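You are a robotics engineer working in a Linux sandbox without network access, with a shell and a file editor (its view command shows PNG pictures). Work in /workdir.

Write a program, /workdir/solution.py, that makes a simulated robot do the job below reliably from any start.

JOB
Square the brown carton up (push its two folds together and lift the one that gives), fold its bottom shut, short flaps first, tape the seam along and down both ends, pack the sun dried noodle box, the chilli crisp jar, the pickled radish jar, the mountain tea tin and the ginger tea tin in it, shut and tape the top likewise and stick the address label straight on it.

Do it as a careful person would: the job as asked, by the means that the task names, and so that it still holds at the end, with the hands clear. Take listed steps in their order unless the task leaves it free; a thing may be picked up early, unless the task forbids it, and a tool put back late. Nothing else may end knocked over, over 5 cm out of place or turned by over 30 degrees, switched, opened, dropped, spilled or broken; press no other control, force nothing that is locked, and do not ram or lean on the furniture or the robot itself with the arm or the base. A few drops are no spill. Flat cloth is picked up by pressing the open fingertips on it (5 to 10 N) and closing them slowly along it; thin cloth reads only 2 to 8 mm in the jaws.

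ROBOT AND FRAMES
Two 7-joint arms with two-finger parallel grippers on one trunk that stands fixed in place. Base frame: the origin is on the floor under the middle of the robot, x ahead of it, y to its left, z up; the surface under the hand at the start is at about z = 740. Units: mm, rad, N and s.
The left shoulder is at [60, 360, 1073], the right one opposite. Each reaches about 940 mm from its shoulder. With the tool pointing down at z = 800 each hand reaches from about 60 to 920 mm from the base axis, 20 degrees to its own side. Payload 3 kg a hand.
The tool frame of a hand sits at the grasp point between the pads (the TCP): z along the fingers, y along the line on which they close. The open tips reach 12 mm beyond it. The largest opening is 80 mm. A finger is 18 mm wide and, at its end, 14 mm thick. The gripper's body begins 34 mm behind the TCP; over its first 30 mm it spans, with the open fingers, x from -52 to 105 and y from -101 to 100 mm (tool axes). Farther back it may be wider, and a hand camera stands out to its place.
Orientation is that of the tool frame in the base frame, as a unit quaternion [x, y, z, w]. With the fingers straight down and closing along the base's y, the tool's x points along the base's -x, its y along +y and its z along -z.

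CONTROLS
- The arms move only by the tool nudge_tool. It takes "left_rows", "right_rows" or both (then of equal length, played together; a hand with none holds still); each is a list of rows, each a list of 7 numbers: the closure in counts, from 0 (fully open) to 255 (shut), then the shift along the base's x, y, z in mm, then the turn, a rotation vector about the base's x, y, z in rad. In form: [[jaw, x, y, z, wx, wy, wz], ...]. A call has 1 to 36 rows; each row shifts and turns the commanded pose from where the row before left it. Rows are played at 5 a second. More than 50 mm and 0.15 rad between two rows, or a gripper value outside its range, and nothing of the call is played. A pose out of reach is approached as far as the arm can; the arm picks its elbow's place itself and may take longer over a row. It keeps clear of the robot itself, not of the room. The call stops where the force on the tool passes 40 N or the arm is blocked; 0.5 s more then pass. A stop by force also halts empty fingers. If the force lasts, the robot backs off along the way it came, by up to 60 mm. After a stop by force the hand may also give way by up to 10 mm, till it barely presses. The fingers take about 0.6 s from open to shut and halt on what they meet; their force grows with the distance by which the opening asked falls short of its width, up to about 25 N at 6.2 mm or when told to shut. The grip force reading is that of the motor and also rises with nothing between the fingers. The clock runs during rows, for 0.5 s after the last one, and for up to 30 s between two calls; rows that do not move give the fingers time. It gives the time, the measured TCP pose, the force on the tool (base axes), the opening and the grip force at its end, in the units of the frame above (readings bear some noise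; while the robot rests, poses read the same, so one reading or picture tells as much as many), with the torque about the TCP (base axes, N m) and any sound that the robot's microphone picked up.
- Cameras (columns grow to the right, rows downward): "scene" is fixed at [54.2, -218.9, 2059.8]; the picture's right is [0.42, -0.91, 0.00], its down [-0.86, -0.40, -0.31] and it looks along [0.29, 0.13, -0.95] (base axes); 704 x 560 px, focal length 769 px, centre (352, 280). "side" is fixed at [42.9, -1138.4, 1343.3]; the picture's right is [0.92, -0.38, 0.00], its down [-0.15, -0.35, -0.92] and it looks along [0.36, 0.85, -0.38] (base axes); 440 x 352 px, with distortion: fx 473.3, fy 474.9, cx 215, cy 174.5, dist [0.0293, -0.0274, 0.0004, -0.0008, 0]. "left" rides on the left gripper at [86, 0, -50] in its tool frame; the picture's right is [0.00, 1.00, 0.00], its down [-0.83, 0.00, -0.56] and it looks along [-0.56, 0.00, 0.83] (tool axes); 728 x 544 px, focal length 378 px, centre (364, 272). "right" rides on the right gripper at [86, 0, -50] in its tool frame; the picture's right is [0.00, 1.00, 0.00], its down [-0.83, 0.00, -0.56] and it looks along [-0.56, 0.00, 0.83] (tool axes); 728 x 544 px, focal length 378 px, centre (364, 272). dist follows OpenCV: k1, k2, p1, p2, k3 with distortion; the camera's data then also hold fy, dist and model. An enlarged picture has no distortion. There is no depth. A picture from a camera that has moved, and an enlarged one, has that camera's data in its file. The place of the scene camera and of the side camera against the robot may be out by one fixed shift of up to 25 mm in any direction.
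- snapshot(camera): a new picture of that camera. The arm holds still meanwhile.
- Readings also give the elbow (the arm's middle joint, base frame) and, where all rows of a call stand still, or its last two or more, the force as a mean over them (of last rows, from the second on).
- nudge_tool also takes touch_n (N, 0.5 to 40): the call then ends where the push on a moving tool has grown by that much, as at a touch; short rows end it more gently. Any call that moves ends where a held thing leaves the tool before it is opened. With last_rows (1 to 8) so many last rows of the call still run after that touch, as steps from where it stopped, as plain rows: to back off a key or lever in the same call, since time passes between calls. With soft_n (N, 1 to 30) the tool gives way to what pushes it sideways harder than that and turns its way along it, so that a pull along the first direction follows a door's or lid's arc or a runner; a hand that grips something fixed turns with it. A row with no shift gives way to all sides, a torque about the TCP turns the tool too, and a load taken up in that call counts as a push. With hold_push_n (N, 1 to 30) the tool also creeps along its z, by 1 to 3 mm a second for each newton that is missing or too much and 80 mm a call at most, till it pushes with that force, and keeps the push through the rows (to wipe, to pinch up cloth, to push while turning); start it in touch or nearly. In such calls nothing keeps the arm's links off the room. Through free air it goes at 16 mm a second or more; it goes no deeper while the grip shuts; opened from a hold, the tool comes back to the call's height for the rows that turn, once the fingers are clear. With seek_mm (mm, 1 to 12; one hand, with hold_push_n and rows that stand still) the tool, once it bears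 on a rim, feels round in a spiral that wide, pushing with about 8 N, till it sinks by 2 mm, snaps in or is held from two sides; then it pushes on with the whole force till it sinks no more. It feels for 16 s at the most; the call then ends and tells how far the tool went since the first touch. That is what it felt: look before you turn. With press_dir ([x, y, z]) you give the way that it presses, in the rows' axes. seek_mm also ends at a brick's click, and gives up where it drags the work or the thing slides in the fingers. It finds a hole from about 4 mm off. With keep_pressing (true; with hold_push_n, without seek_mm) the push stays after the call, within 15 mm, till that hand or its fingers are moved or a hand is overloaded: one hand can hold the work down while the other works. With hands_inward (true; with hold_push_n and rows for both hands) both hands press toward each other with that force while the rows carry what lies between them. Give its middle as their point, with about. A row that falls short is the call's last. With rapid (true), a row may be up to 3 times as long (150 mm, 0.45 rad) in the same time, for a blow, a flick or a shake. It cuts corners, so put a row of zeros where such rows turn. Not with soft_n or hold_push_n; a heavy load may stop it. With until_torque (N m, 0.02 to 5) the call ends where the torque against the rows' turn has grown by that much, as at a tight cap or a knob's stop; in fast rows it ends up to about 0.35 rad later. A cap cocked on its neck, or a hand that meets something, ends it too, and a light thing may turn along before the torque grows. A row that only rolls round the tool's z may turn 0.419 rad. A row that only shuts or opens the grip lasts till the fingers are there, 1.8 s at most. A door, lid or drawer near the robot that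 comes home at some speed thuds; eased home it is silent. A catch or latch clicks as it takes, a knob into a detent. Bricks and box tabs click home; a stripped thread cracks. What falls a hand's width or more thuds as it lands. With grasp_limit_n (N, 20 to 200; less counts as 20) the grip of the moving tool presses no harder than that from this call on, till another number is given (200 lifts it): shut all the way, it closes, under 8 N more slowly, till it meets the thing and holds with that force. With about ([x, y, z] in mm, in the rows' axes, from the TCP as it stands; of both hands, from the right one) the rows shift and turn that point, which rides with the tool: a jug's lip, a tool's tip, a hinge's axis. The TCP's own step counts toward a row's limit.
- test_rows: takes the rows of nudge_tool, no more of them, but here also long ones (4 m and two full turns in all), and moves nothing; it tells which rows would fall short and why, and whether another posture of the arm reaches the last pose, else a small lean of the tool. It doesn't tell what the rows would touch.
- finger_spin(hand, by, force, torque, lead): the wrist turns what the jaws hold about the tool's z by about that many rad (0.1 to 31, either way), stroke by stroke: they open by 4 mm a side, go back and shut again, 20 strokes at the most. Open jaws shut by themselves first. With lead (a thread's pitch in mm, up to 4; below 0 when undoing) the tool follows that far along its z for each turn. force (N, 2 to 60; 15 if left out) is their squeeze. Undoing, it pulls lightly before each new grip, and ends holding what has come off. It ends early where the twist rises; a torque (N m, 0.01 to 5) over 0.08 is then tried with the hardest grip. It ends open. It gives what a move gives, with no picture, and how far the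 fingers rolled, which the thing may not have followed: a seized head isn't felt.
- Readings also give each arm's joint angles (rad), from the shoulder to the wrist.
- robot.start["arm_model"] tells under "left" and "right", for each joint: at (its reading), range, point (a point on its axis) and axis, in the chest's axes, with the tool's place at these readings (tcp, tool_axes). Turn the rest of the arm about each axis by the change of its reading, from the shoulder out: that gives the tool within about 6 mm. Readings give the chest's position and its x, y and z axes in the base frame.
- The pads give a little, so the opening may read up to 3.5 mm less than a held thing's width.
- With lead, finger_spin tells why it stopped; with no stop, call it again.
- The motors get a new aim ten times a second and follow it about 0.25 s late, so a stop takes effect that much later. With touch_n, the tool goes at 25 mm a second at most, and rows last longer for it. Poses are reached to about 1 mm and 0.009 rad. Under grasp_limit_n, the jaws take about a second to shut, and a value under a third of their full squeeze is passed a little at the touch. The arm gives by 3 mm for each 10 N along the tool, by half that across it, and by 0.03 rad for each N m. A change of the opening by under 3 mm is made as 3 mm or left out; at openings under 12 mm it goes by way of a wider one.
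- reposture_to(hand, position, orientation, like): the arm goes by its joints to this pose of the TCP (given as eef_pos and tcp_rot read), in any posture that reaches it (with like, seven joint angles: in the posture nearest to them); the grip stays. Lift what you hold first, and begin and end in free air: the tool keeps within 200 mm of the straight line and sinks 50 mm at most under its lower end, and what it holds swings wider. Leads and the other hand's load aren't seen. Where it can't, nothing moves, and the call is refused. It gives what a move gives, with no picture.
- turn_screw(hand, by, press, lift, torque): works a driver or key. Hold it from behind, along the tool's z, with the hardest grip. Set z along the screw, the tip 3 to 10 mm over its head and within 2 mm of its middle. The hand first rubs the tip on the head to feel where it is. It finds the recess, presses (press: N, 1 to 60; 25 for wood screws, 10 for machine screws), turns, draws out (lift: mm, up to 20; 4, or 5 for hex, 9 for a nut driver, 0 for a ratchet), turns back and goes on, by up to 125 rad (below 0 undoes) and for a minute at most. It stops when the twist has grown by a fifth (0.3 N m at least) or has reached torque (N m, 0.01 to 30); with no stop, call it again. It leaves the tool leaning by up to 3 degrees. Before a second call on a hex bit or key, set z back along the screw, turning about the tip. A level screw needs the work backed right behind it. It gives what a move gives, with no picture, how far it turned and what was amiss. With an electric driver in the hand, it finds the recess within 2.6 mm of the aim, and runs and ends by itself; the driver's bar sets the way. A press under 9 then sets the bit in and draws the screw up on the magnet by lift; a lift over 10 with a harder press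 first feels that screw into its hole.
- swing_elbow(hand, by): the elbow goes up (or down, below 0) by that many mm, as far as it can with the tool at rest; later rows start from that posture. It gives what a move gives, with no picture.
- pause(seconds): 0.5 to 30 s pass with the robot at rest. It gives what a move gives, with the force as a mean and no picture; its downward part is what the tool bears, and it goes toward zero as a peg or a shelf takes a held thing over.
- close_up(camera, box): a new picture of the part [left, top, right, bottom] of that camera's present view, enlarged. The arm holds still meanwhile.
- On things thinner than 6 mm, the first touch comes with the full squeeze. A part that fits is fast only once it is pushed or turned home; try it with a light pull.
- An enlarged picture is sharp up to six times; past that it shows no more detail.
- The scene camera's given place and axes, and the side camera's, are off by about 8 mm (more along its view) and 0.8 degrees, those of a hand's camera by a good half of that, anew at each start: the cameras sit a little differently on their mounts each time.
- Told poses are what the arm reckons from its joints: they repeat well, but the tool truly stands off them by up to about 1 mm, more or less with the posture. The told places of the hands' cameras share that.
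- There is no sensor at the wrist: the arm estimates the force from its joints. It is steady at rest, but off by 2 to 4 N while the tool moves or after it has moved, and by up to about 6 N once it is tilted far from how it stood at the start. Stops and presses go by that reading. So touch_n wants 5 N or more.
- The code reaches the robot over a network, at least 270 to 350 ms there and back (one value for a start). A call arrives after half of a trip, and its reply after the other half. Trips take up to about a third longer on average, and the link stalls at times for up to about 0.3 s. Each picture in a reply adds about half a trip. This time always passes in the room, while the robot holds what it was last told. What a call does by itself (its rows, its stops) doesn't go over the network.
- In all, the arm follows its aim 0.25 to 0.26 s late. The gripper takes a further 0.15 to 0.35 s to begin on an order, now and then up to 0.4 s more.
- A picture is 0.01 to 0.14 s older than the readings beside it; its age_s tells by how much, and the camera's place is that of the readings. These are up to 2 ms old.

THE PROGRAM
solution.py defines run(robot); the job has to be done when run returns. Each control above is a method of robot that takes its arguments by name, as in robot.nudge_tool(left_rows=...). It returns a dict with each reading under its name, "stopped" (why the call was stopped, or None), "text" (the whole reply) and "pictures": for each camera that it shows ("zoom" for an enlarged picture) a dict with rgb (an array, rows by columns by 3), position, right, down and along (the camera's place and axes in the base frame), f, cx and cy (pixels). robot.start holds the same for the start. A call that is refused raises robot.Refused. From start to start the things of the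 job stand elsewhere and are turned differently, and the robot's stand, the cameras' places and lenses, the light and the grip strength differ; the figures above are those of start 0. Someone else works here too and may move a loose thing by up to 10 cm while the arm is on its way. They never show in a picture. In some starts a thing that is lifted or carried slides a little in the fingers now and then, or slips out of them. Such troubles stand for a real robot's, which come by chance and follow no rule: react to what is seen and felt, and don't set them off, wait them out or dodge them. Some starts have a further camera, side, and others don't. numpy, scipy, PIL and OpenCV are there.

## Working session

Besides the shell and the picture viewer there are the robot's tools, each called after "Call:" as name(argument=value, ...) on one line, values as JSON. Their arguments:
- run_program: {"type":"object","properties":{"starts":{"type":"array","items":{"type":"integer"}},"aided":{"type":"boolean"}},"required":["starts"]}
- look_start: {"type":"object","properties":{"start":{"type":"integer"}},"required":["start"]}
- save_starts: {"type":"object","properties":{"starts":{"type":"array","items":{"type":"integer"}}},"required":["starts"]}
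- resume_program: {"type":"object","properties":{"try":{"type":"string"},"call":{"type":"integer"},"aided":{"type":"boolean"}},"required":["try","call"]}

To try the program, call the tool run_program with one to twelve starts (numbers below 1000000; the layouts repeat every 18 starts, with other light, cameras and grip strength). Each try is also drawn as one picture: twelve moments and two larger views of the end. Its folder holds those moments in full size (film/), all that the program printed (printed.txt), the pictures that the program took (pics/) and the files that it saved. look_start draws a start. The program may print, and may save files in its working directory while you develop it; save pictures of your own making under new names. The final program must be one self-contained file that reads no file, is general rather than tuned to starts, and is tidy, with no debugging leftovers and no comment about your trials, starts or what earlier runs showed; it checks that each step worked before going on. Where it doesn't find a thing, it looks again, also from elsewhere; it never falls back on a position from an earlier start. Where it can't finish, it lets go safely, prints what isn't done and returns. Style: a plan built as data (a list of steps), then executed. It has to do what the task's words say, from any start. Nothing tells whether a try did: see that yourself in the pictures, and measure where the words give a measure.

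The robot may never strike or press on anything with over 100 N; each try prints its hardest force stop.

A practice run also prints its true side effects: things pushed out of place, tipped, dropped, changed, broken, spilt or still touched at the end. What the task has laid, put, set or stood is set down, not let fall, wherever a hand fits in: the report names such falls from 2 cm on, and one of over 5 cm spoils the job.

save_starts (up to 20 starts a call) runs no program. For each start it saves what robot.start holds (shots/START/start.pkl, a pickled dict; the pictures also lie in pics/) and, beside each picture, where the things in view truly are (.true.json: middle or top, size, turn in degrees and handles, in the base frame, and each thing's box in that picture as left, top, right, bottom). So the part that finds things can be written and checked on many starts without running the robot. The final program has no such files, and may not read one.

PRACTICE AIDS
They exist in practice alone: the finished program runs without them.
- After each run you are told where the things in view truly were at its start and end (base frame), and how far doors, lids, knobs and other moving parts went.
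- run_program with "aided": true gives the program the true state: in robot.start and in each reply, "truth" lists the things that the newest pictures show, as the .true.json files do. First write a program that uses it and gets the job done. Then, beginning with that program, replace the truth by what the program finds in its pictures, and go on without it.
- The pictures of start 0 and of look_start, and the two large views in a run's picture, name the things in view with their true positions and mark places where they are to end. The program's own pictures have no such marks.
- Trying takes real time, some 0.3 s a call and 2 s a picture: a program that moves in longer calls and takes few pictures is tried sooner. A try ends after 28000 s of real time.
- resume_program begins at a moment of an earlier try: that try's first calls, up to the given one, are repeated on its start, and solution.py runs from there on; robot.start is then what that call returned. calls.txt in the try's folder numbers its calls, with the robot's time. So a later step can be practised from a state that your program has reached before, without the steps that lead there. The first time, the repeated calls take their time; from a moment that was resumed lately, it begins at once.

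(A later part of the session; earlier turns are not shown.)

```bash
cd /workdir && cat src/d_eye.py
```

```text
# ---------------------------------------------------------------- seeing

def block(low, high):
    """The corners of a box."""
    return np.array([(x, y, z) for x in (low[0], high[0]) for y in (low[1], high[1]) for z in (low[2], high[2])], float)


def drum(radius, low, high):
    return np.array([(*np.multiply(radius, cos_sin(a)), z) for a in range(0, 360, 15) for z in (low, high)])


def ramp(values, zero, one):
    return np.clip((values - zero) / (one - zero), 0, 1)


def tint(red, yellow, spread):
    """How near a pixel's tone (redness, yellowness, brightness; the table's is 0) comes to this colour."""
    return lambda tone: ramp(np.hypot(tone[..., 0] - red, tone[..., 1] - yellow), spread * 1.5, spread * 0.5)


def either(*colours):
    return lambda tone: np.max([colour(tone) for colour in colours], axis=0)


class View:
    """A picture of a hand's camera, taken with the jaws open."""

    def __init__(self, hand, picture):
        self.hand, self.focal, self.centre = hand, picture['f'], vec(picture['cx'] - 0.5, picture['cy'] - 0.5)
        self.pose = shift(*picture['position'])
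        self.pose[:3, :3] = np.column_stack([picture['right'], picture['down'], picture['along']])
        red, green, blue = np.log(cv2.GaussianBlur(np.float32(picture['rgb']), (0, 0), 0.7) + 4).transpose(2, 0, 1)
        tone = np.dstack([red - green, green - blue, green])
        rows, columns = np.indices(green.shape)
        self.open = np.float32((rows < self.centre[1] + 0.27 * self.focal) | (abs(columns - self.centre[0]) < 0.32 * self.focal))
        grey = tone[(np.abs(tone[..., :2]).max(-1) < 0.14) & (green > 4.4) & (self.open > 0)]
        grey = grey[grey[:, :2].sum(1) < np.percentile(grey[:, :2].sum(1), 70)] if len(grey) > 99 else vec(0, 0, 5)[None]
        self.tone = tone - np.float32(np.median(grey, axis=0))

    def project(self, points, mount):
        """`mount` is how the camera sits off its told place: a shift and a rotation vector in degrees."""
        seen = apply(np.linalg.inv(self.pose), points) - mount[:3]
        seen = seen - np.cross(np.radians(mount[3:]), seen)
        return self.centre + self.focal * seen[..., :2] / np.maximum(seen[..., 2:], 20)


def sample(image, pixels):
    return cv2.remap(image, np.float32(np.clip(pixels, -9, 9999)), None, cv2.INTER_LINEAR)


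def outline_points(parts):
    """Points on the outline of convex parts in a picture: weights on their corners, and outward normals."""
    corners, cover = np.vstack(parts), np.zeros((1400, 1600), np.uint8)
    weights, normals, first = [], [], 0
    for part in parts:
        hull = cv2.convexHull(np.float32(part), returnPoints=False).ravel() + first
        cv2.fillConvexPoly(cover, np.int32(np.round((corners[hull] + 400) * 8)), 1, shift=3)
        for a, b in zip(hull, np.roll(hull, -1)):
            edge = corners[b] - corners[a]
            count = int(np.clip(np.linalg.norm(edge) / 4 + 0.5, 0, 200))
            for share in (np.arange(count) + 0.5) / max(count, 1):
                weights.append(np.bincount([a, b], [1 - share, share], len(corners)))
                normals.append(unit([edge[1], -edge[0]]))
        first += len(part)
    weights, normals = np.reshape(weights, (-1, len(corners))), np.reshape(normals, (-1, 2))
    column, row = np.clip(np.int32(weights @ corners + 2.5 * normals + 400.5), 0, [1599, 1399]).T
    return weights[cover[row, column] == 0], normals[cover[row, column] == 0]


class Sight(NamedTuple):
    values: np.ndarray              # x, y, yaw and what else the shape takes
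    support: float                  # the share of the outline at which the pictures show an edge

    @property
    def pose(self):
        return stand(*self.values[:3])


class Eyes:
    """Finds things in the pictures of the hands' cameras."""

    def __init__(self):
        self.mount = {hand: np.zeros(6) for hand in HANDS}

    def chart(self, views, colour, height, frame, size, cell):
        """A grid about the frame on a level plane; for each point its share of the colour and whether it is seen."""
        xs, ys = [np.arange(-half, half + 1, cell) for half in size]
        points = apply(frame, np.stack(np.broadcast_arrays(xs[:, None], ys[None], height), -1))
        total = count = 0
        for view in views:
            pixels = view.project(points, self.mount[view.hand])
            seen = sample(view.open, pixels)
            total, count = total + seen * sample(np.float32(colour(view.tone)), pixels), count + seen
        return points, np.dstack([total / np.maximum(count, 0.5), np.minimum(count, 1)])

    def spot(self, views, colour, height, patches, rims, frame, size, yaws, cell=3, allowed=None):
        """Where level patches show most of the colour and their rims least: (x, y, yaw, contrast)."""
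        def stencil(polygons, yaw):
            mask = np.zeros((2 * reach + 1,) * 2, np.float32)
            for polygon in polygons:
                hull = cv2.convexHull(np.float32(apply(turn(Z, yaw), polygon)[:, 1::-1] / cell + reach))
                cv2.fillConvexPoly(mask, np.int32(hull * 8), 1, shift=3)
            return mask

        def mean(mask, unseen):
            sums = cv2.filter2D(chart, -1, mask / mask.sum(), borderType=cv2.BORDER_CONSTANT)
            return sums[..., 0] / (sums[..., 1] + unseen * (1 - sums[..., 1]))

        points, chart = self.chart(views, colour, height, frame, size, cell)
        reach, best = int(np.linalg.norm(np.vstack(rims)[:, :2], axis=1).max() / cell) + 1, []
        barred = 0 if allowed is None else 2 * ~allowed(points)
        for yaw in yaws:
            inside = stencil(patches, yaw)
            match = mean(inside, 0.5) - mean(stencil(rims, yaw) * (1 - inside), 0.04) - barred
            k = np.unravel_index(match.argmax(), match.shape)
            best.append((*points[k][:2], yaw_of(frame) + yaw, match[k]))
        return vec(*max(best, key=lambda found: found[3]))

    def fit(self, views, colour, shape, guess, doubt, reaches=(10, 6, 4, 2.5, 2.5), calibrate=False):
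        """Moves the outline of shape(*further values), stood at x, y and yaw, onto the edges of the colour."""
        def corners(state, view):
            parts = apply(stand(*state[:3]), np.vstack(shape(*state[3:n])))
            return view.project(parts, state[n:].reshape(2, 6)[HANDS.index(view.hand)])

        n, maps = len(guess), [np.float32(colour(view.tone)) for view in views]
        state = prior = np.concatenate([guess, *self.mount.values()])
        doubt = np.r_[doubt, [4, 4, 4, 0.45, 0.45, 0.45] * 2][:n + 12 * calibrate]
        cuts = np.cumsum([len(part) for part in shape(*guess[3:])])[:-1]
        for reach in reaches:
            slopes, offsets, strengths, whole = [], [], [], 0
            for view, image in zip(views, maps):
                here = corners(state, view)
                weights, normals = outline_points(np.split(here, cuts))
                steps = np.arange(-reach - 2.5, reach + 2.6, 0.5)
                across = (weights @ here)[:, None] + steps[:, None] * normals[:, None]
                seen = sample(view.open, across).min(1) > 0.9 if len(across) else []
                if np.any(seen):
                    whole = max(whole, len(seen))
                    drop = cv2.filter2D(sample(image, across[seen]), -1, vec(1, 1, 1, 1, 1, 0, -1, -1, -1, -1, -1)[None] / 5)
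                    best = np.argmax(drop[:, 5:-5] * (1 - 0.3 * np.abs(steps[5:-5]) / reach), axis=1) + 5
                    moved = [corners(state + 0.1 * step, view) - here for step in np.eye(len(state))[:len(doubt)]]
                    slopes.append(np.einsum('pc,kcd,pd->pk', weights[seen], moved, normals[seen], optimize=True) / 0.1)
                    offsets.append(steps[best])
                    strengths.append(drop[np.arange(len(best)), best])
            if not slopes:
                return Sight(state[:n], 0)
            slopes, offsets, strengths = np.vstack(slopes), np.concatenate(offsets), np.concatenate(strengths)
            change, drift = np.zeros(len(doubt)), (state - prior)[:len(doubt)]
            for scale in (reach, reach / 2, reach / 3, reach / 3):
                weighted = slopes.T * ramp(strengths, 0.2, 0.5) / (1 + ((offsets - slopes @ change) / scale) ** 2) / 4
                change = np.linalg.solve(weighted @ slopes + np.diag(doubt ** -2.0), weighted @ offsets - drift / doubt ** 2)
            state = state + np.r_[change, np.zeros(len(state) - len(doubt))]
        self.mount = dict(zip(HANDS, state[n:].reshape(2, 6)))
        shown = (strengths > 0.3) & (np.abs(offsets - slopes @ change) < 1.6)
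        return Sight(state[:n], shown.sum() / max(len(shown), 0.8 * whole))


# ---------------------------------------------------------------- the things, as the cameras see them

def band(channel, zero, one):
    """A colour that grows with a mix of redness, yellowness and brightness."""
    return lambda tone: ramp(tone @ np.float32(channel), zero, one)


def all_of(*colours):
    return lambda tone: np.prod([colour(tone) for colour in colours], axis=0)


def solid(colour):
    """The colour with the gaps in its print filled."""
    return lambda tone: cv2.morphologyEx(np.float32(colour(tone)), cv2.MORPH_CLOSE, np.ones((21, 21)))


REDNESS, YELLOWNESS, BRIGHTNESS = np.eye(3)
BROWN = tint(0.23, 0.32, 0.17)
RED = all_of(band(REDNESS, 0.35, 0.65), band((-0.15, 1, 0), 0.2, 0.08))
GREEN = band(REDNESS, -0.1, -0.3)
ORANGE = all_of(band(REDNESS, 0.42, 0.55), band(YELLOWNESS, 0.3, 0.45))
GOLD = all_of(band(REDNESS, 0.4, 0.3), band(REDNESS, -0.15, -0.05), either(
    band(YELLOWNESS, 0.4, 0.55), all_of(band(BRIGHTNESS, 0.3, 0.45), band(YELLOWNESS, 0.08, 0.18))))
BLUE = all_of(band((1, 1, 0), -0.25, -0.5), band(YELLOWNESS, -0.08, -0.2))
WHITE = all_of(band(BRIGHTNESS, 0, 0.3), tint(0, 0, 0.12))
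GREY = all_of(band(BRIGHTNESS, -0.9, -0.6), tint(0, 0, 0.17))
WARM = band((1, 1, 0), 0.02, 0.09)


class Kind(NamedTuple):
    colour: object
    parts: list                     # convex bodies that show the colour, in the thing's frame on the table
    period: float                   # the turn after which it looks the same
    size: np.ndarray = None         # half sizes
    mark: object = None             # a colour that tells it from other things, if its own does not


TIN = [block((-21.7, -21.7, 0), (21.7, 21.7, 68))], 90, vec(23.5, 23.5, 34)
JAR = Kind(GOLD, [drum(23, 55, 64)], 10, vec(25, 25, 32))
KINDS = {
    'noodle box': Kind(either(BLUE, tint(0.06, 0.17, 0.09)), [block((-57, -21, 2), (57, 21, 40))], 180, vec(58, 22, 20),
                       solid(BLUE)),
    'chilli jar': JAR, 'radish jar': JAR, 'mountain tin': Kind(GREEN, *TIN), 'ginger tin': Kind(ORANGE, *TIN),
    'gun': Kind(RED, [drum(36.2, 54, 55), block((-187.6, -36.3, 15), (-60.4, -18.3, 44))], 360),
    'label': Kind(WHITE, [block((-50, -31, 75), (50, 31, 75.5))], 180),
    'flat': Kind(BROWN, [np.array([(x, y, z) for x in (-118, 118) for y, z in
                                   ((168.4, 3), (168.4, 4), (30, 10), (-167.2, 13.5), (-167.2, 3))])], 180)}
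GOODS = tuple(KINDS)[:5]
ROOM = stand(600, -100, 0), (480, 560)              # where the work may lie: frame and half sizes


def find(eyes, views, name, frame=ROOM[0], size=ROOM[1], allowed=None):
    """Seeks a thing in a part of the table. Of the yaws that look the same it gets the one nearest to the frame's."""
    kind = KINDS[name]
    tops = [part[part[:, 2] > part[:, 2].max() - 11] for part in kind.parts]
    rims = [top + 9 * np.sign(top - top.mean(0)) for top in tops]
    yaws = np.arange(-kind.period / 2, kind.period / 2, 10 if kind.period <= 90 else 5) if kind.period > 10 else [0]
    guess = eyes.spot(views, kind.mark or kind.colour, np.mean([top[:, 2].mean() for top in tops]), tops, rims,
                      frame, size, yaws, 4 if name in ('flat', 'gun') else 3, allowed)
    best, doubt = Sight(guess[:3], 0), (20, 20, 10 if len(yaws) > 1 else 0.01)
    nearby = [guess[:3] + sign * offset for offset in 15 * np.eye(3)[:2 + (len(yaws) > 1)] for sign in (1, -1)]
    for k, start in enumerate([guess[:3], np.r_[frame[:2, 3], yaw_of(frame)], *nearby]):
        if guess[3] > 0.2 and (k < 2 or best.support < 0.5):
            sight = eyes.fit(views, kind.colour, lambda: kind.parts, start, doubt, (12, 8, 5, 3, 2.5, 2.5))
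            if sight.support > best.support and (allowed is None or allowed(sight.pose[:3, 3])):
                best = sight
    return best


def find_table(eyes, views, flat):
    """Its frame, in the middle of the near edge with x across that edge, and half its width."""
    def slab(half, near=0, far=140):
        return block((near, -half, -3), (far, half, 0))

    guess = eyes.spot(views, either(GREY, BROWN), 0, [slab(365)], [slab(405, -40)], flat, (600, 640), range(-45, 46, 3), 8,
                      lambda points: np.linalg.norm(points - flat[:3, 3], axis=-1) < 330)
    return eyes.fit(views, GREY, lambda half: [slab(half, 0, 3000)], np.r_[guess[:3], 365], (30, 30, 10, 20), (20, 12, 6, 3))


def find_leaflet(eyes, views, table):
    """The middle of its foot, with x away from the robot."""
    guess = eyes.spot(views, all_of(WARM, GREY), 0, [block((0, -210, 0), (25, 210, 0))], [block((-20, -240, 0), (25, 240, 0))],
                      table @ shift(420), (130, 400), (-2, 0, 2), 3,
                      lambda points: (np.abs(apply(np.linalg.inv(table), points) - (420, -30, 0)) < 90).all(-1))
    plate = np.array([(x, y, z) for x, z in ((3, 0), (14, 30)) for y in (-210, 210)], float)
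    return eyes.fit(views, WARM, lambda: [plate], guess[:3], (10, 20, 1), (6, 4, 2.5))


HINGES = [(turn(Z, 90) @ shift(102, 0, 44), 66.5), (turn(Z, -90) @ shift(102, 0, 44), 66.5),
          (shift(72, 0, 48), 96.3), (turn(Z, 180) @ shift(72, 0, 48), 96.3)]


def standing_boxes(height, *flaps):
    """A carton whose frame is that high over the table, with its left, right, far and near flaps leaning outward."""
    return [(shift(z=height / 2 + 24.5), (72.3, 101.3, height / 2 + 24.5))] + [
        (shift(z=height) @ hinge @ turn(Y, angle) @ shift(z=35.5), (2, half, 35.5)) for (hinge, half), angle in zip(HINGES, flaps)]


def standing_parts(height):
    return lambda *flaps: [apply(pose, block(-vec(*half), half)) for pose, half in standing_boxes(height, *flaps)]


def lying_parts(shut):
    """A carton on its side, with its far end shut or open. Its upper wall lies `skew` to the left of the lower."""
    def shape(skew):
        shear = np.array([X, Y, (0, skew / 147, math.sqrt(max(1 - (skew / 140) ** 2, 0.01)))])
        return [part @ shear - skew / 2 * Y for part in parts]

    parts = [block((-46, -103.5, 0), (46, 103.5, 147)), block((-118, -98, 0), (52 if shut else 118, 98, 147)),
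             block((-115, -103.5, 8), (46 if shut else 115, 103.5, 139))]
    return shape


def flap_angles(eyes, views, shape, values):
    """The carton's values, with each flap turned to where its outline covers the most brown and the least else."""
    def cover(view, parts):
        mask = np.zeros(view.open.shape, np.uint8)
        for part in parts:
            hull = cv2.convexHull(np.float32(view.project(apply(stand(*values[:3]), part), eyes.mount[view.hand])))
            cv2.fillConvexPoly(mask, np.int32(hull), 1)
        return mask > 0

    values, gains = values.copy(), [(BROWN(view.tone) - 0.5) * view.open for view in views]
    for k in (2, 3, 0, 1) * 2:
        parts, angles = shape(*values[3:]), np.r_[values[3 + k], -85:120:10]
        free = [gain * ~cover(view, parts[:k + 1] + parts[k + 2:]) for view, gain in zip(views, gains)]
        scores = [sum(gain[cover(view, [shape(*[angle] * 4)[k + 1]])].sum() for view, gain in zip(views, free)) for angle in angles]
        values[3 + k] = angles[np.argmax(scores - 1.5 * np.abs(angles - angles[0]) - 150 * (angles != angles[0]))]
    return values


def find_carton(eyes, views, shape, guess, doubt):
    """Seeks the carton where it is expected, then all round that place."""
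    def fitted(start, reaches):
        sights = [eyes.fit(views, BROWN, shape, start, doubt, reaches + (10, 6, 4, 2.5, 2.5))]
        if len(start) == 7:
            turned = flap_angles(eyes, views, shape, sights[0].values)
            sights += [eyes.fit(views, BROWN, shape, turned, doubt)] if any(turned != sights[0].values) else []
        return sights

    sights = fitted(guess, (16,))
    if max(sight.support for sight in sights) < 0.65:
        body = shape(*guess[3:])[0]
        rough = eyes.spot(views, BROWN, body[:, 2].mean(), [body], [body + 50 * np.sign(body)], stand(*guess[:3]),
                          (330, 330), [0], 6)
        starts = [(*rough[:2], guess[2] + yaw) for yaw in (0, 20, -20, 40, -40)]
        for start in starts + [guess[:3] + sign * offset for offset in (35 * X, 35 * Y) for sign in (1, -1)]:
            sights += fitted(np.r_[start, guess[3:]], (40, 30, 20, 14))
    return max(sights, key=lambda sight: sight.support)
```

```bash
cd /workdir && cat src/e_carton.py
```

```text
# ---------------------------------------------------------------- moves on the carton. Its frame has the origin in
# the middle of the walls, x across the seam and away from the robot, y along the seam, z toward the flaps at hand

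BOTTOM_UP, UPRIGHT = TABLE + 119, TABLE + 50        # height of that origin
LID = 52                                            # outer face of the shut flaps
ACROSS = axes(-Z, Y)                                # fingers down, closing across the seam
CARD = (1.5, 8)                                     # what the jaws read on a flap


def placed(frame, moves):
    """The moves, given in the frame's axes, in those of the base."""
    def place(point):
        return (frame @ point[0], point[1]) if isinstance(point, tuple) else frame @ point
    return [move._replace(ways={h: [place(p) for p in way] for h, way in move.ways.items()}) for move in moves]


def from_above(moves):
    """The moves, with each hand coming down from the travelling height and going up to it again."""
    ways, out = strokes(moves), []
    for move in moves:
        fresh = {h: [raised(ways[h][0])] for h in move.ways if all(h not in m.ways for m in out)}
        out += [Move(fresh), move] if fresh else [move]
    return out + [go(hand, raised(way[-1])) for hand, way in ways.items()]


def clear_of_table(carton, foot, head, gap):
    """The carton's pose, moved up or down till its lowest edge is `gap` over the table."""
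    lowest = min(apply(carton, (x, 0, z))[2] for x in (-74, 74) for z in (-foot, head))
    return shift(z=TABLE + gap - lowest) @ carton


def square_up(flat):
    """The hands push the flat's two folds together and lift the right one; then the right hand hooks over it and
    bends the walls well past upright, so that they spring back square. Angles are those of the short walls."""
    def left_fold(angle):
        return flat @ shift(0, 170 - 100 * (cos_sin(40)[0] - cos_sin(np.clip(angle, 40, 90))[0]))

    def right_fold(angle, inward, down):
        c, s = cos_sin(angle)
        return vec(0, -200 - 140 * c - 4 * s + inward, 4 + 140 * s - down)

    def stop(angle, press):
        (c, s), tilt = cos_sin(angle), np.interp(angle, (15, 55), (0, 12))
        pose = touch((0, 0, np.interp(angle, (30, 60), (2, 5)) + 16 * cos_sin(tilt)[1]), turn(X, -tilt) @ ACROSS, (-8, 0, 12))
        knuckles = apply(pose, [(-52, 0, -42), (-52, 0, -80)]) - 4 * Z
        return left_fold(angle) @ shift(0, max(4 * s, *(4 - knuckles @ (0, s, c)) / s) - press) @ pose

    def prise(hand, stage):
        angle, press = stage[:2]
        pose = stop(angle, press) if hand == 'left' else left_fold(angle) @ touch(
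            right_fold(angle, press, np.interp(angle, (2, 60), (7, 10))), ACROSS, (8, 0, 12))
        return shift(z=sum(stage[2:])) @ pose, 0

    def hook(angle, inward, down=1):
        return left_fold(angle) @ touch(right_fold(angle, inward, down - 4), turn(X, 15) @ DOWN, (0, -30, -4))

    def opening(hand, angle):
        press = np.interp(angle, (12, 27), (4, 2))
        return stop(angle, press) if hand == 'left' else hook(angle, press, np.interp(angle, (88, 102), (1, 5)))

    return from_above([
        both(prise, (2, -7, 80)), both(prise, (2, -7, 20)), both(prise, (2, -7), step=5, guard=15), both(prise, (2, 9.5), step=1.5),
        both(prise, *[(a, np.interp(a, (6, 14, 25), (9.5, 4.5, 2.5))) for a in range(3, 41)]),
        go('right', prise('right', (40, -4)), prise('right', (20, -14)), prise('right', (20, -14, 90)), step=10),
        go('right', (hook(12, -12, -70), 64), hook(12, -12, -10), hook(12, -12), step=20),
        both(opening, *range(12, 103, 3), step=10),
        go('left', stop(102, -15), step=5), go('left', shift(z=150) @ stop(102, -30)),
        go('right', *[hook(a, 0, 5) for a in range(104, 125, 2)], step=10),
        go('right', *[hook(a, 0, 4) for a in np.arange(124.5, 138, 0.5)], touch=8, wait=6),
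        go('right', *[hook(a, 0, np.interp(a, (75, 95, 125), (-10, 0, 3))) for a in range(125, 74, -5)], step=10),
        go('right', hook(75, -40, -70), step=20)])


def stand_up(lying, goal, hand, camera, swing):
    """Takes the lying carton by its upper long flap and stands it at the goal with that flap up. The wrist is
    swung away from the camera's side by `swing`."""
    foot, pitch = goal[2, 3] - TABLE, 35

    def rolled(angle):
        return lying @ shift(-74, 0, -foot) @ turn(Y, angle) @ shift(74, 0, foot)

    def on_flap(carton, skew=0):
        return carton @ shift(72, -camera * swing, 100) @ turn(Y, skew) @ turn(X, camera * swing) @ axes(-Z, camera * Y)

    start, end = on_flap(lying, pitch), on_flap(goal)
    lift = [(on_flap(rolled(a), pitch - a), 7 + 28 * math.tan(math.radians(pitch - a))) for a in range(0, pitch + 1, 5)]
    carry = [on_flap(clear_of_table(blend(rolled(pitch), goal, s), foot, 119, 14)) for s in np.linspace(0, 1, 9)]
    return from_above([go(hand, (shift(*lying[:3, 2] * 30) @ start, 80), step=30), go(hand, start, step=30),
                       go(hand, lift[0]), go(hand, *lift[1:], step=8), go(hand, (lift[-1][0], 0), width=CARD),
                       go(hand, *carry, step=20, width=CARD), go(hand, end, step=4), go(hand, (end, 40))])


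def squeezed(start, way, across, opening, leans):
    """Both hands press the sides of their fingers on the ends of the carton at `start` and lead it along the way."""
    def at_end(hand, frame, room, lift=0):
        lean = leans[HANDS.index(hand)]
        return shift(z=lift) @ frame @ shift(across, SIDE[hand] * (114 + room), 33) @ turn(Y, lean) @ axes(-Z, SIDE[hand] * Y)

    return from_above([both(lambda hand, lift: (at_end(hand, start, 18, lift), opening), 90),
                       both(lambda hand, room: at_end(hand, start, room), 18, step=15),
                       both(lambda hand, room: at_end(hand, start, room), -3.5, step=4),
                       both(lambda hand, frame: at_end(hand, frame, -3.5), *way, step=8),
                       both(lambda hand, room: at_end(hand, way[-1], room), 18 if opening else 45, step=8)])


def carries(carton, goal):
    way = [shift(z=14) @ blend(carton, goal, s) for s in np.linspace(0, 1, 9)] + [goal]
    return [squeezed(carton, way, across, opening, (lean, lean)) for across, opening, lean in ((0, 70, 0), (25, 50, 9))]


def tip_over(carton, lying, leans, roll=66):
    """The hands roll the bottom-up carton most of the way; then its edge drags on the table and it turns in the grip."""
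    def leaning(angle):
        return lying @ turn(Y, 180) @ shift(74, 0, -48) @ turn(Y, angle - 90) @ shift(-74, 0, 48)

    def slipped(angle):
        return leaning(angle) @ shift(-52, 0, 33) @ turn(Y, roll - angle) @ shift(52, 0, -33)

    ahead = shift(*lying[:3, 2] * 50) @ leaning(roll)
    way = [clear_of_table(blend(carton, ahead, s), 119, LID, 10) for s in np.linspace(0, 1, 13)]
    return squeezed(carton, way + [slipped(a) for a in np.linspace(roll, 90, 7)], -52, 0, leans)


def fold_short_flap(carton, hand, side, peak=108):
    """The shut fingers take a short flap by its free edge and crease it past the flat."""
    def on_edge(angle, press):
        c, s = cos_sin(angle)
        return shift(-28, side * (102 - 71 * s + 4 * c), 56 + 71 * c + 4 * s - press) @ DOWN

    return from_above(placed(carton, [
        go(hand, (on_edge(0, -7), 0)), go(hand, on_edge(0, 3.5), step=3),
        go(hand, *[on_edge(a, 3.5) for a in np.linspace(0, peak, 19)[1:]], step=8, wait=8),
        go(hand, *[on_edge(a, 0) for a in np.linspace(peak, 45, 6)[1:]], on_edge(45, -70), step=20)]))


def bend_flaps(carton, first, last, far=None, splay=0, wait=0):
    """Both hands push the short flaps, or the long ones with the hand `far` on the far one, from one angle to
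    another. Angles count outward from upright. The hands lean away from each other by `splay`."""
    def on_flap(hand, stage):
        angle, lift, back = stage
        flap = turn(Z, 90 * SIDE[hand]) @ shift(102, 0, 44) if far is None else turn(Z, 180 * (hand != far)) @ shift(72, 0, 48)
        (c, s), lean = cos_sin(angle), max(0, 14 - 0.1 * angle)
        on_edge = push * (angle - lean) < 0
        place = (71 if on_edge else 60) * vec(s, 0, c) - 2 * push * vec(c, 0, -s) + vec(-push * back, 0, lift)
        corner = 8 * push * np.sign(cos_sin(angle - lean)[0]), 0, 0 if on_edge else 12
        return carton @ flap @ touch(place, turn(Y, lean) @ turn(X, -splay * SIDE[far or hand]) @ axes(-Z, X), corner), 0

    push = np.sign(last - first)
    start, release = first - 12 * push, last - 30 * push
    return from_above([both(on_flap, (start, 60, 9)), both(on_flap, (start, 0, 9), step=20),
                       both(on_flap, *[(a, 0, 0) for a in np.linspace(start, last, 25)], step=10, wait=wait),
                       both(on_flap, *[(a, 0, 0) for a in np.linspace(last, release, 6)[1:]], (release, 50, 0),
                            (max(release, 0), 110, 0), step=15)])


def fold_long_flaps(carton, hand, pitch, far, near, crease):
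    """This hand rolls each long flap in by its end, from these angles, while the other holds down what is folded."""
    holder, end = OTHER[hand], SIDE[hand]

    def pinch(side, angle, out=0):
        c, s = cos_sin(pitch)
        return (shift(70 * side, 0, 48) @ turn(Y, -angle * side) @ shift(2 * side, end * (91 + out), 54)
                @ axes(vec(0, -end * c, -s), Z))

    def roll(side, start):
        return [go(hand, (pinch(side, start, 70), 60), step=30), go(hand, pinch(side, start), step=20),
                go(hand, (pinch(side, start), 0), width=CARD), go(hand, *[pinch(side, a) for a in np.linspace(start, 60, 13)[1:]])]

    def leave(side):
        return [go(hand, (pinch(side, 60), 12)), go(hand, pinch(side, 60, 70), step=15)]

    def on_far_flap(height):
        return touch((36, -60 * end, LID + height), turn(Y, 25) @ DOWN, (-8, 0, 12))

    def on_short_flaps(height):
        return shift(-38, 0, 56 + height) @ DOWN

    def on_both(height, aside=0):
        return shift(aside, -70 * end, 60 + height) @ axes(-Z, -end * Y)

    return from_above(placed(carton, [
        go(holder, (on_short_flaps(60), 80)), go(holder, on_short_flaps(0), step=10), *roll(1, -far),
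        go(holder, on_short_flaps(104)), go(holder, (on_far_flap(95), 0), on_far_flap(40)),
        go(holder, on_far_flap(21), step=8), *leave(1), go(holder, on_far_flap(-1), step=6), *roll(-1, -near),
        go(holder, on_far_flap(80), step=30), go(holder, (on_both(85, 10), 80), on_both(68, 10), step=30),
        go(holder, on_both(48, 10), (on_both(40, 5), 66), (on_both(30), 50), step=5, guard=18), *leave(-1),
        go(holder, on_both(-1), step=6, wait=crease), go(holder, on_both(75), step=15)]))


DROOP = 19                                          # the tape gun sags till its handle lies on the hand's camera
GUN_IN_HAND = turn(Y, DROOP)                        # gun axes: x toward the handle's tail, z toward the plate
GRASP = 75.0                                        # from the roll's middle to the jaws, along the handle
HANDLE = (17, 30)
ROLLER = vec(-103 - GRASP, -34.4, 0)
GUN_BODY = np.array(beads((121, 0, 0), (-2, 0, 0), 19, 6) + beads((-142, -15, -12), (-172, -28, -12), 19, 2)
                    + beads((-142, -15, 12), (-172, -28, 12), 19, 2)
                    + [[30 * math.cos(a) - GRASP, 30 * math.sin(a) + 27, 0, 34] for a in np.arange(6) * math.pi / 3])
GUN_BODY[:, :3] = apply(GUN_IN_HAND, GUN_BODY[:, :3])


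def gun_pose(along, height, slope):
    """The roller's axis `along` the pull, which runs toward -y; the handle rises at `slope` over the pull."""
    c, s = cos_sin(slope)
    return touch((0, -along, height), axes(-X, vec(0, -c, s)), ROLLER) @ np.linalg.inv(GUN_IN_HAND)


def holder_pose(along, height, aside=0):
    """One open finger on each long flap; as `aside` goes to 1 the hand turns and leans toward the robot."""
    return shift(0, -along, LID + height) @ turn(Z, 40 * aside) @ turn(X, -25 * aside) @ ACROSS @ shift(-8, 0, -12)


def gun_grasp(gun, lean, above=0):
    """`gun` has its origin under the roll's middle and its x toward the roller."""
    return gun @ shift(-GRASP, -27.3, 29 + above) @ DOWN @ turn(Y, -lean)


def take_gun(gun, lean):
    grasp = gun_grasp(gun, lean)
    return from_above([go('right', (gun_grasp(gun, lean, 150), 80)),
                       go('right', (gun_grasp(gun, lean, 55), 50)), go('right', grasp, step=15, guard=12),
                       go('right', (grasp, 0), squeeze=GENTLE, width=HANDLE),
                       go('right', gun_grasp(gun, lean, 100), step=10, wait=1.5, width=HANDLE)])


def put_gun(gun, lean):
    """The sagging roller end meets the table first; the gun then levels itself in the jaws as they go down."""
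    grasp = gun_grasp(gun, lean, 0.5)
    return from_above([go('right', gun_grasp(gun, lean, 110), step=20), go('right', grasp, step=6),
                       go('right', (grasp, 50)), go('right', gun_grasp(gun, lean, 70), step=15)])


def hold_lid(carton):
    """The left hand presses both long flaps shut and leans out of the gun's way."""
    return placed(carton, [
        go('left', (holder_pose(62, 150), 80)), go('left', holder_pose(62, 70)),
        go('left', holder_pose(62, 40), (holder_pose(62, 25), 64), (holder_pose(62, 8), 50), step=5, guard=20),
        go('left', *[holder_pose(62, 5 - 6 * s, s) for s in (0, 0.25, 0.5, 0.75, 1)], step=8),
        go('left', holder_pose(62, -5, 1), step=8)])


def lay_tape(carton, first, last):
    """Up one end, along the seam and down the other end, with the handle at slopes from `first` to `last`."""
    def gun(*points, step=4, **options):
        return go('right', *[gun_pose(*point) for point in points], step=step, **options)

    def cut(closer, **options):
        return gun((108 - closer, 10, last), (112 - closer, 10, 40), (112 - closer, 10, 54), step=8, **options)

    def holder(along, height, back=0):
        return shift(-back) @ holder_pose(along, height, 1)

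    return placed(carton, [
        gun((-135, 100, 105), step=45), gun((-135, 40, first), (-124, 13, first), step=20),
        gun((-108, 13, first), (-104, 44, first), step=3, sound='rip'), gun((-121, 46, first), (-121, 68, 105), step=8),
        gun((-96, 68, 95), (-93, 60, 95), (-84, 60, 95)),
        go('left', holder(62, 30), step=10), go('left', holder(40, 38, 130), step=25, slack=35),
        go('left', holder(-20, 50, 150), step=25, slack=35),
        gun((0, 60, 85), (80, 60, 72), step=8, sound='rip'),
        go('left', holder(-65, 35, 100), holder(-65, 25), step=25), go('left', holder(-65, -5), step=6),
        gun((102, 60, 70), (124, 61, 65)), gun((124, 58, last), (122, 42, last), step=15),
        gun((111, 42, last), (108, 11, last), step=3, sound='rip'),
        cut(0), cut(7, unless='snap'), cut(14, unless='snap', sound='snap'),
        gun((140, 10, 45), (160, 130, 65), step=20), go('left', holder(-65, 60), step=15)])


# ---------------------------------------------------------------- moves on the goods

def drag(hand, start, end, spread):
    """The fingertips bear down on a thing's top, at the pose `start`, and slide it over the table."""
    way = [blend(start, end, share) for share in np.linspace(0, 1, 5)]
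    return from_above([go(hand, (shift(z=80) @ start, 80)), go(hand, (shift(z=2) @ start, spread), step=15),
                       go(hand, *[start] * 8, push=6), go(hand, *way, step=5, push=6), go(hand, shift(z=60) @ end, step=15)])


def pick(hand, grasp, width):
    return [go(hand, (shift(z=110) @ grasp, 80)), go(hand, (shift(z=55) @ grasp, width + 13), step=30),
            go(hand, grasp, step=10, guard=10), go(hand, (grasp, 0), squeeze=GENTLE, width=(width - 7, width + 4))]


def set_down(hand, release, width, height, aside=(0, 0)):
    """The thing comes down `aside` of its place at first, to pass its neighbour."""
    entry, held = shift(*aside, 32) @ release, (width - 7, width + 4)
    return [go(hand, raised(entry, height), step=20, width=held), go(hand, entry, shift(z=16) @ release, step=5, guard=14, width=held),
            go(hand, shift(z=-1) @ release, step=2, touch=8), go(hand, (release, width + 5), stay=True),
            go(hand, shift(z=60) @ release, step=10, squeeze=FIRM), go(hand, (shift(z=130) @ release, 80))]


def transfer(hand, grasp, width, out, height, release, aside):
    """Picks up a thing of that width, draws it `out`, carries it with the TCP at that height and sets it down."""
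    free = shift(*out, 3) @ grasp
    return from_above(pick(hand, grasp, width) + [go(hand, free, step=4), go(hand, raised(free, height), step=20)]
                      + set_down(hand, release, width, height, aside))


# ---------------------------------------------------------------- moves on the label. Its frame has x along it, toward
# the feeder; the fingers pinch the near end and point along the label, sloping down by `pitch`

def label_pinch(along, height, pitch, camera):
    c, s = cos_sin(pitch)
    return touch((along, 0, height), axes(vec(c, 0, -s), camera * Y), (0, 0, 12))


def peel_label(label, hand, camera):
    def pinch(back=0, up=0):
        return label @ label_pinch(-39 - back, 74 + up, 37, camera)

    return from_above([go(hand, (pinch(55, 90), 80)), go(hand, (pinch(40), 36), step=20), go(hand, pinch(), step=5, guard=10),
                       go(hand, (pinch(), 0)), go(hand, pinch(-36, 70), step=3), go(hand, pinch(-20, 130), step=10)])


LABEL_BODY = np.array(beads((0, 0, 45), (0, 0, 75), 32, 2))


def lay_label(place, hand, camera):
    """The free end meets the lid first and the rest bends down after it; the other hand holds it as the fingers slide off."""
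    def pinch(height, back=0):
        return label_pinch(50 - math.sqrt(86 ** 2 - min(height, 66) ** 2) - back, height, 45, camera)

    def press(height):
        return touch((30 + max(0, height - 10), 0, height), turn(Y, 28) @ axes(-Z, X), (8, 0, 12))

    other = OTHER[hand]
    return from_above(placed(place, [
        go(hand, (pinch(140), 0)), go(hand, pinch(85), step=15), go(hand, *[pinch(h) for h in range(67, 15, -3)], step=4),
        go(other, (press(75), 22)), go(other, press(10), step=15), go(other, press(-6), step=1.5, touch=6),
        go(hand, (pinch(17), 12)), go(hand, pinch(17, 28), step=2), go(hand, pinch(70, 70), step=15),
        go(other, press(10), press(75), step=15)]))


def press_label(label, hand, yaw):
    """The fingertips dab the label down from its middle outward, along its centre and then along its edges."""
    def over(along, height):
        return label @ stand(along, 0, yaw, height + 12) @ DOWN

    dabs = [over(along, height) for along in (0, -20, -40, 20, 40) for height in (6, 1, -4, -4, -4, 6)]
    return from_above([go(hand, (over(0, 60), 0)), go(hand, over(0, 6), step=10, guard=10), go(hand, *dabs, step=10),
                       go(hand, (dabs[0], 32)), go(hand, *dabs, step=10)])
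```

```bash
cd /workdir && cat src/g_job.py
```

```text
# ---------------------------------------------------------------- what is known about the work

BODIES = {name: [(shift(z=KINDS[name].size[2]), KINDS[name].size['jar' in name:])] for name in GOODS}
BODIES.update({
    'gun': [(shift(z=29), (50, 29)), (shift(-125, -27.3, 29), (65, 13, 17)), (shift(75, -45, 29), (40, 28, 29))],
    'label': [(shift(33, 0, 37.5), (60, 60, 37.5)), (shift(z=74), (50, 31, 1))],
    'leaflet': [(shift(48, 0, 133) @ turn(Y, 20), (5, 210, 141))],
    'flat': [(shift(z=7), (118, 169, 7))]})
STRAIGHT = (0, 0, 0, 0)             # angles of the left, right, far and near flaps


def bodies(name, pose):
    return [(pose @ offset, half) for offset, half in BODIES[name]]


def is_standing(carton):
    return carton[2, 2] > 0.5


def carton_boxes(carton, flaps):
    if not is_standing(carton):
        return [(carton, (74, 104, 119))]
    height = carton[2, 3] - TABLE
    return [(carton @ shift(z=-height) @ offset, half) for offset, half in standing_boxes(height, *flaps)]


def filling(boxes):
    return np.vstack([cloud(box) for box in boxes])


def lying_at(pose):
    return stand(*pose[:2, 3], yaw_of(pose), TABLE + 74) @ turn(Y, -90)


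def look_pose(target, bearing, elevation, range_):
    """The tool pose from which the hand's camera looks at the target."""
    c, s = cos_sin(elevation)
    camera = shift(*target) @ turn(Z, bearing) @ shift(-range_ * c, 0, range_ * s)
    return camera @ turn(Y, elevation - 56) @ DOWN @ shift(-86, 0, 50)


class Task(NamedTuple):
    """Something to be done on the carton."""
    variants: object                # gives the lists of moves that would do it, for a pose of the carton
    flaps: tuple = STRAIGHT         # the most room that the flaps take meanwhile
    touching: tuple = WORK
    loads: dict = {}


class Held(NamedTuple):
    hand: str
    name: str
    way_back: list


class Job:
    def __init__(self, robot):
        self.rig, self.eyes = Rig(robot), Eyes()
        self.at = {}                                # the poses of the things on the table
        self.table = self.half_width = None
        self.bench = None                           # where the flat is to be squared up
        self.carton, self.flaps = None, STRAIGHT
        self.bound = []                             # the pose that it is being brought to, if any
        self.shut = False                           # whether its bottom is taped
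        self.skew = 0                               # of its walls, when it was last seen lying
        self.views = []                             # the last ones that showed it
        self.pinch = None                           # the hand that holds the label, and the side of its camera
        self.barred = []                            # poses of the carton at which the present step was out of reach
        self.held = None                            # a hand, the thing that it holds, and moves that put it back

    def note(self, name, pose):
        self.at[name], self.rig.things[name] = pose, bodies(name, pose)

    def forget(self, name):
        del self.at[name], self.rig.things[name]

    def note_carton(self, pose, flaps):
        self.carton, self.flaps, self.rig.things['carton'] = pose, tuple(flaps), carton_boxes(pose, flaps)

    @property
    def goods(self):
        return [name for name in GOODS if name in self.at]

    def on_table(self, points):
        return apply(np.linalg.inv(self.table), points)

    def inset(self, points):
        """How far the outermost of the points lies inside the table's near and side edges."""
        x, y, _ = self.on_table(points).T
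        return min(x.min(), self.half_width - np.abs(y).max())

    # ------------------------------------------------------------ looking

    def snap(self, hand):
        return View(hand, self.rig.robot.snapshot(camera=hand)['pictures'][hand])

    def look(self, hand, poses):
        """A view from the first of the poses that is easy to reach, as a list; empty if none can be reached."""
        if self.pinch and hand in self.pinch:
            return []
        try:
            self.rig.perform([[go(hand, (pose, 80))] for pose in poses], ())
        except OutOfReach:
            return []
        return [self.snap(hand)]

    def look_round(self, target, bearing=50, range_=430):
        """A view of the target from each hand. Things that have been moved meanwhile are noted."""
        views = [view for hand in HANDS for view in self.look(hand, [
            look_pose(target, -SIDE[hand] * (bearing + aside), elevation, range_)
            for elevation in (56, 68) for aside in (0, -15, 15, -30, 30)])]
        for name in [name for name in GOODS + ('gun', 'label') if name in self.at]:
            self.track(views, name, 30)
        return views

    def seek(self, views, name, frame, size):
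        """Seeks a thing before the leaflet and apart from the things that are known."""
        def allowed(points):
            before = apply(np.linalg.inv(self.at['leaflet']), points)
            free = (before[..., 0] < -15) | (np.abs(before[..., 1]) > 225)
            for other in set(self.at) & {'gun', *GOODS} - {name}:
                apart = 200 if other == 'gun' and name in GOODS[1:] else 42
                free &= np.linalg.norm(points[..., :2] - self.at[other][:2, 3], axis=-1) > apart
            return free
        return find(self.eyes, views, name, frame, size, allowed)

    def track(self, views, name, least=0):
        """Notes where the thing is now, if that is at least so far from its last place. False if it isn't seen."""
        sight = self.seek(views, name, self.at[name], 2 * [140 + 1.3 * np.abs(KINDS[name].parts[0][:, :2]).max()])
        moved = distance(sight.pose, self.at[name])
        seen = sight.support > (0.3 if moved < 20 else 0.6)
        if seen and moved >= least:
            self.note(name, sight.pose)
        return seen

    def see(self, name):
        """Looks at a thing from both hands, and from elsewhere till they show it."""
        views = []
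        for bearing in (50, 20, 80):
            views += self.look_round(self.at[name][:3, 3], bearing, 430 if name in ('flat', 'gun') else 330)
            if self.track(views[-2:], name) or self.track(views, name):
                return self.at[name]
        raise Trouble('the %s is not to be seen' % name)

    def fit_carton(self, views, pose, flaps):
        if is_standing(pose):
            shape, further, doubt = standing_parts(pose[2, 3] - TABLE), flaps, [5] * 4
        else:
            shape, further, doubt = lying_parts(self.shut), [0], [30]
        return find_carton(self.eyes, views, shape, np.r_[pose[:2, 3], yaw_of(pose), further], np.r_[30, 30, 15, doubt])

    def see_carton(self, flaps, poses=None):
        """Notes how the carton stands or lies, which should be like one of the poses, and how its flaps lean."""
        views, poses = [], poses or [self.carton]
        for bearing, range_ in ((50, 430), (25, 480), (75, 480)):
            views += self.look_round(vec(*np.mean(poses, axis=0)[:2, 3], TABLE + 90), bearing, range_)
            sight, pose = max(((self.fit_carton(views, pose, flaps), pose) for pose in poses), key=lambda fit: fit[0].support)
            if sight.support > 0.5:
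                self.views, self.bound = views, []
                if is_standing(pose):
                    return self.note_carton(stand(*sight.values[:3], pose[2, 3]), sight.values[3:])
                self.skew = sight.values[3]
                return self.note_carton(lying_at(sight.pose), STRAIGHT)
        raise Trouble('the carton is not to be seen as it should be')

    def bring(self, moves, goal, flaps=STRAIGHT):
        """Plays moves that bring the carton to the goal, and looks where they left it."""
        try:
            self.rig.play(moves)
        except Trouble as trouble:
            self.bound = [] if isinstance(trouble, OutOfReach) else [goal]
            raise
        self.note_carton(goal, flaps)
        self.see_carton(flaps)

    def approach(self, name, plan, options, touching=WORK):
        """Hovers over a thing till a look confirms its place. Gives the best option and the rest of its moves."""
        for _ in range(4):
            planned = self.at[name]
            index, moves = self.rig.prepare([plan(planned, *option) for option in options], touching + (name,))
            self.rig.play(moves[:2])
            if not self.track([self.snap(*moves[0].ways)], name):
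                self.see(name)
            elif distance(planned, self.at[name]) < 10:
                return options[index], plan(self.at[name], *options[index])[2:]
        raise Trouble('the %s is not to be seen' % name)

    # ------------------------------------------------------------ choosing places for the carton

    def ease(self, tasks, carton, floor, enough):
        """The score of the hardest of the tasks with the carton at that pose."""
        things, loads = dict(self.rig.things), self.rig.loads
        score = enough
        if any(distance(pose, carton) < 20 for pose in self.barred):
            return -1
        for task in tasks:
            self.rig.things['carton'], self.rig.loads = carton_boxes(carton, task.flaps), task.loads
            score = min(score, (gap(self.rig.boxes(task.touching + WORK), filling(self.rig.things['carton'])) - 2) / 40)
            if score > floor:
                score = min(score, self.rig.choose(task.variants(carton), task.touching, floor, score)[0])
            if score <= floor:
                break
        self.rig.things, self.rig.loads = things, loads
        return score

    def station(self, tasks, near, later=()):
        """A pose on the table, not far from the given one, at which the tasks are easy, if possible the later ones too."""
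        poses = [stand(x, y, yaw, near[2, 3]) for x in range(380, 800, 20) for y in range(-360, 60, 25)
                 for yaw in np.arange(-45, 50, 7.5)]
        poses = [pose for pose in poses if self.inset(apply(pose, [(-72, 0, 0), (0, 104, 0), (0, -104, 0)])) > 8]
        poses.sort(key=lambda pose: distance(pose, near))
        for wanted, candidates, floor in [([*later, *tasks], poses[:200], 0.13)] * bool(later) + [(tasks, poses[::2], 0)]:
            best = floor, None
            for count, pose in enumerate(candidates):
                if best[1] is not None and best[0] >= 0.24 - 0.0006 * count:
                    break
                score = self.ease(wanted, pose, best[0], 0.24)
                best = (score, pose) if score > best[0] else best
            if best[1] is not None:
                return best[1]
        raise OutOfReach('there is no place for the carton where the arms can work on it')

    def stage(self, tasks, near, least=0):
        """Brings the standing carton to where the tasks are easy, unless they score over `least` where it is."""
        for limit in (least, least / 2, 0):
            if self.ease(tasks, self.carton, limit, 0.15) > limit:
                return
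            if max(self.flaps) > -25:
                continue
            carried = Task(lambda goal: carries(self.carton, goal), self.flaps)
            goal = self.station(tasks + [carried], stand(*near, self.carton[2, 3]))
            self.bring(self.rig.prepare(carried.variants(goal))[1], goal, self.flaps)

    def do(self, task):
        try:
            self.rig.perform(task.variants(self.carton), task.touching)
        except OutOfReach:
            self.barred.append(self.carton)
            raise

    # ------------------------------------------------------------ letting go

    def put_back(self):
        self.rig.perform([self.held.way_back], tuple(self.rig.things))
        self.held, self.rig.loads = None, {}

    def withdraw(self):
        """Takes the hands off the work, whatever they were doing."""
        rig = self.rig
        if self.held:
            hand, name, _ = self.held
            rig.nudge(go(hand, rig.aim[hand], wait=1))
            if rig.jaws[hand] or rig.width(hand) < 15:
                self.note(name, stand(*rig.aim[hand][:2, 3], yaw_of(self.at[name])))
                self.held, rig.loads = None, {}
        for hand in HANDS:
            here = rig.aim[hand]
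            if not (self.held and hand == self.held.hand) and rig.jaws[hand] == 0 and rig.width(hand) > 1:
                rig.nudge(go(hand, (here, rig.width(hand) + 10), squeeze=FIRM))
                rig.nudge(go(hand, here @ shift(z=-40), step=10, slack=40))
        for hand in HANDS[::-1] * 2:
            try:
                rig.park(hand)
            except Trouble:
                continue
        if self.held:
            self.put_back()

    def review(self):
        """Looks what a failed step has done to the carton."""
        if self.carton is not None:
            self.see_carton(self.flaps, [self.carton] + self.bound)
```

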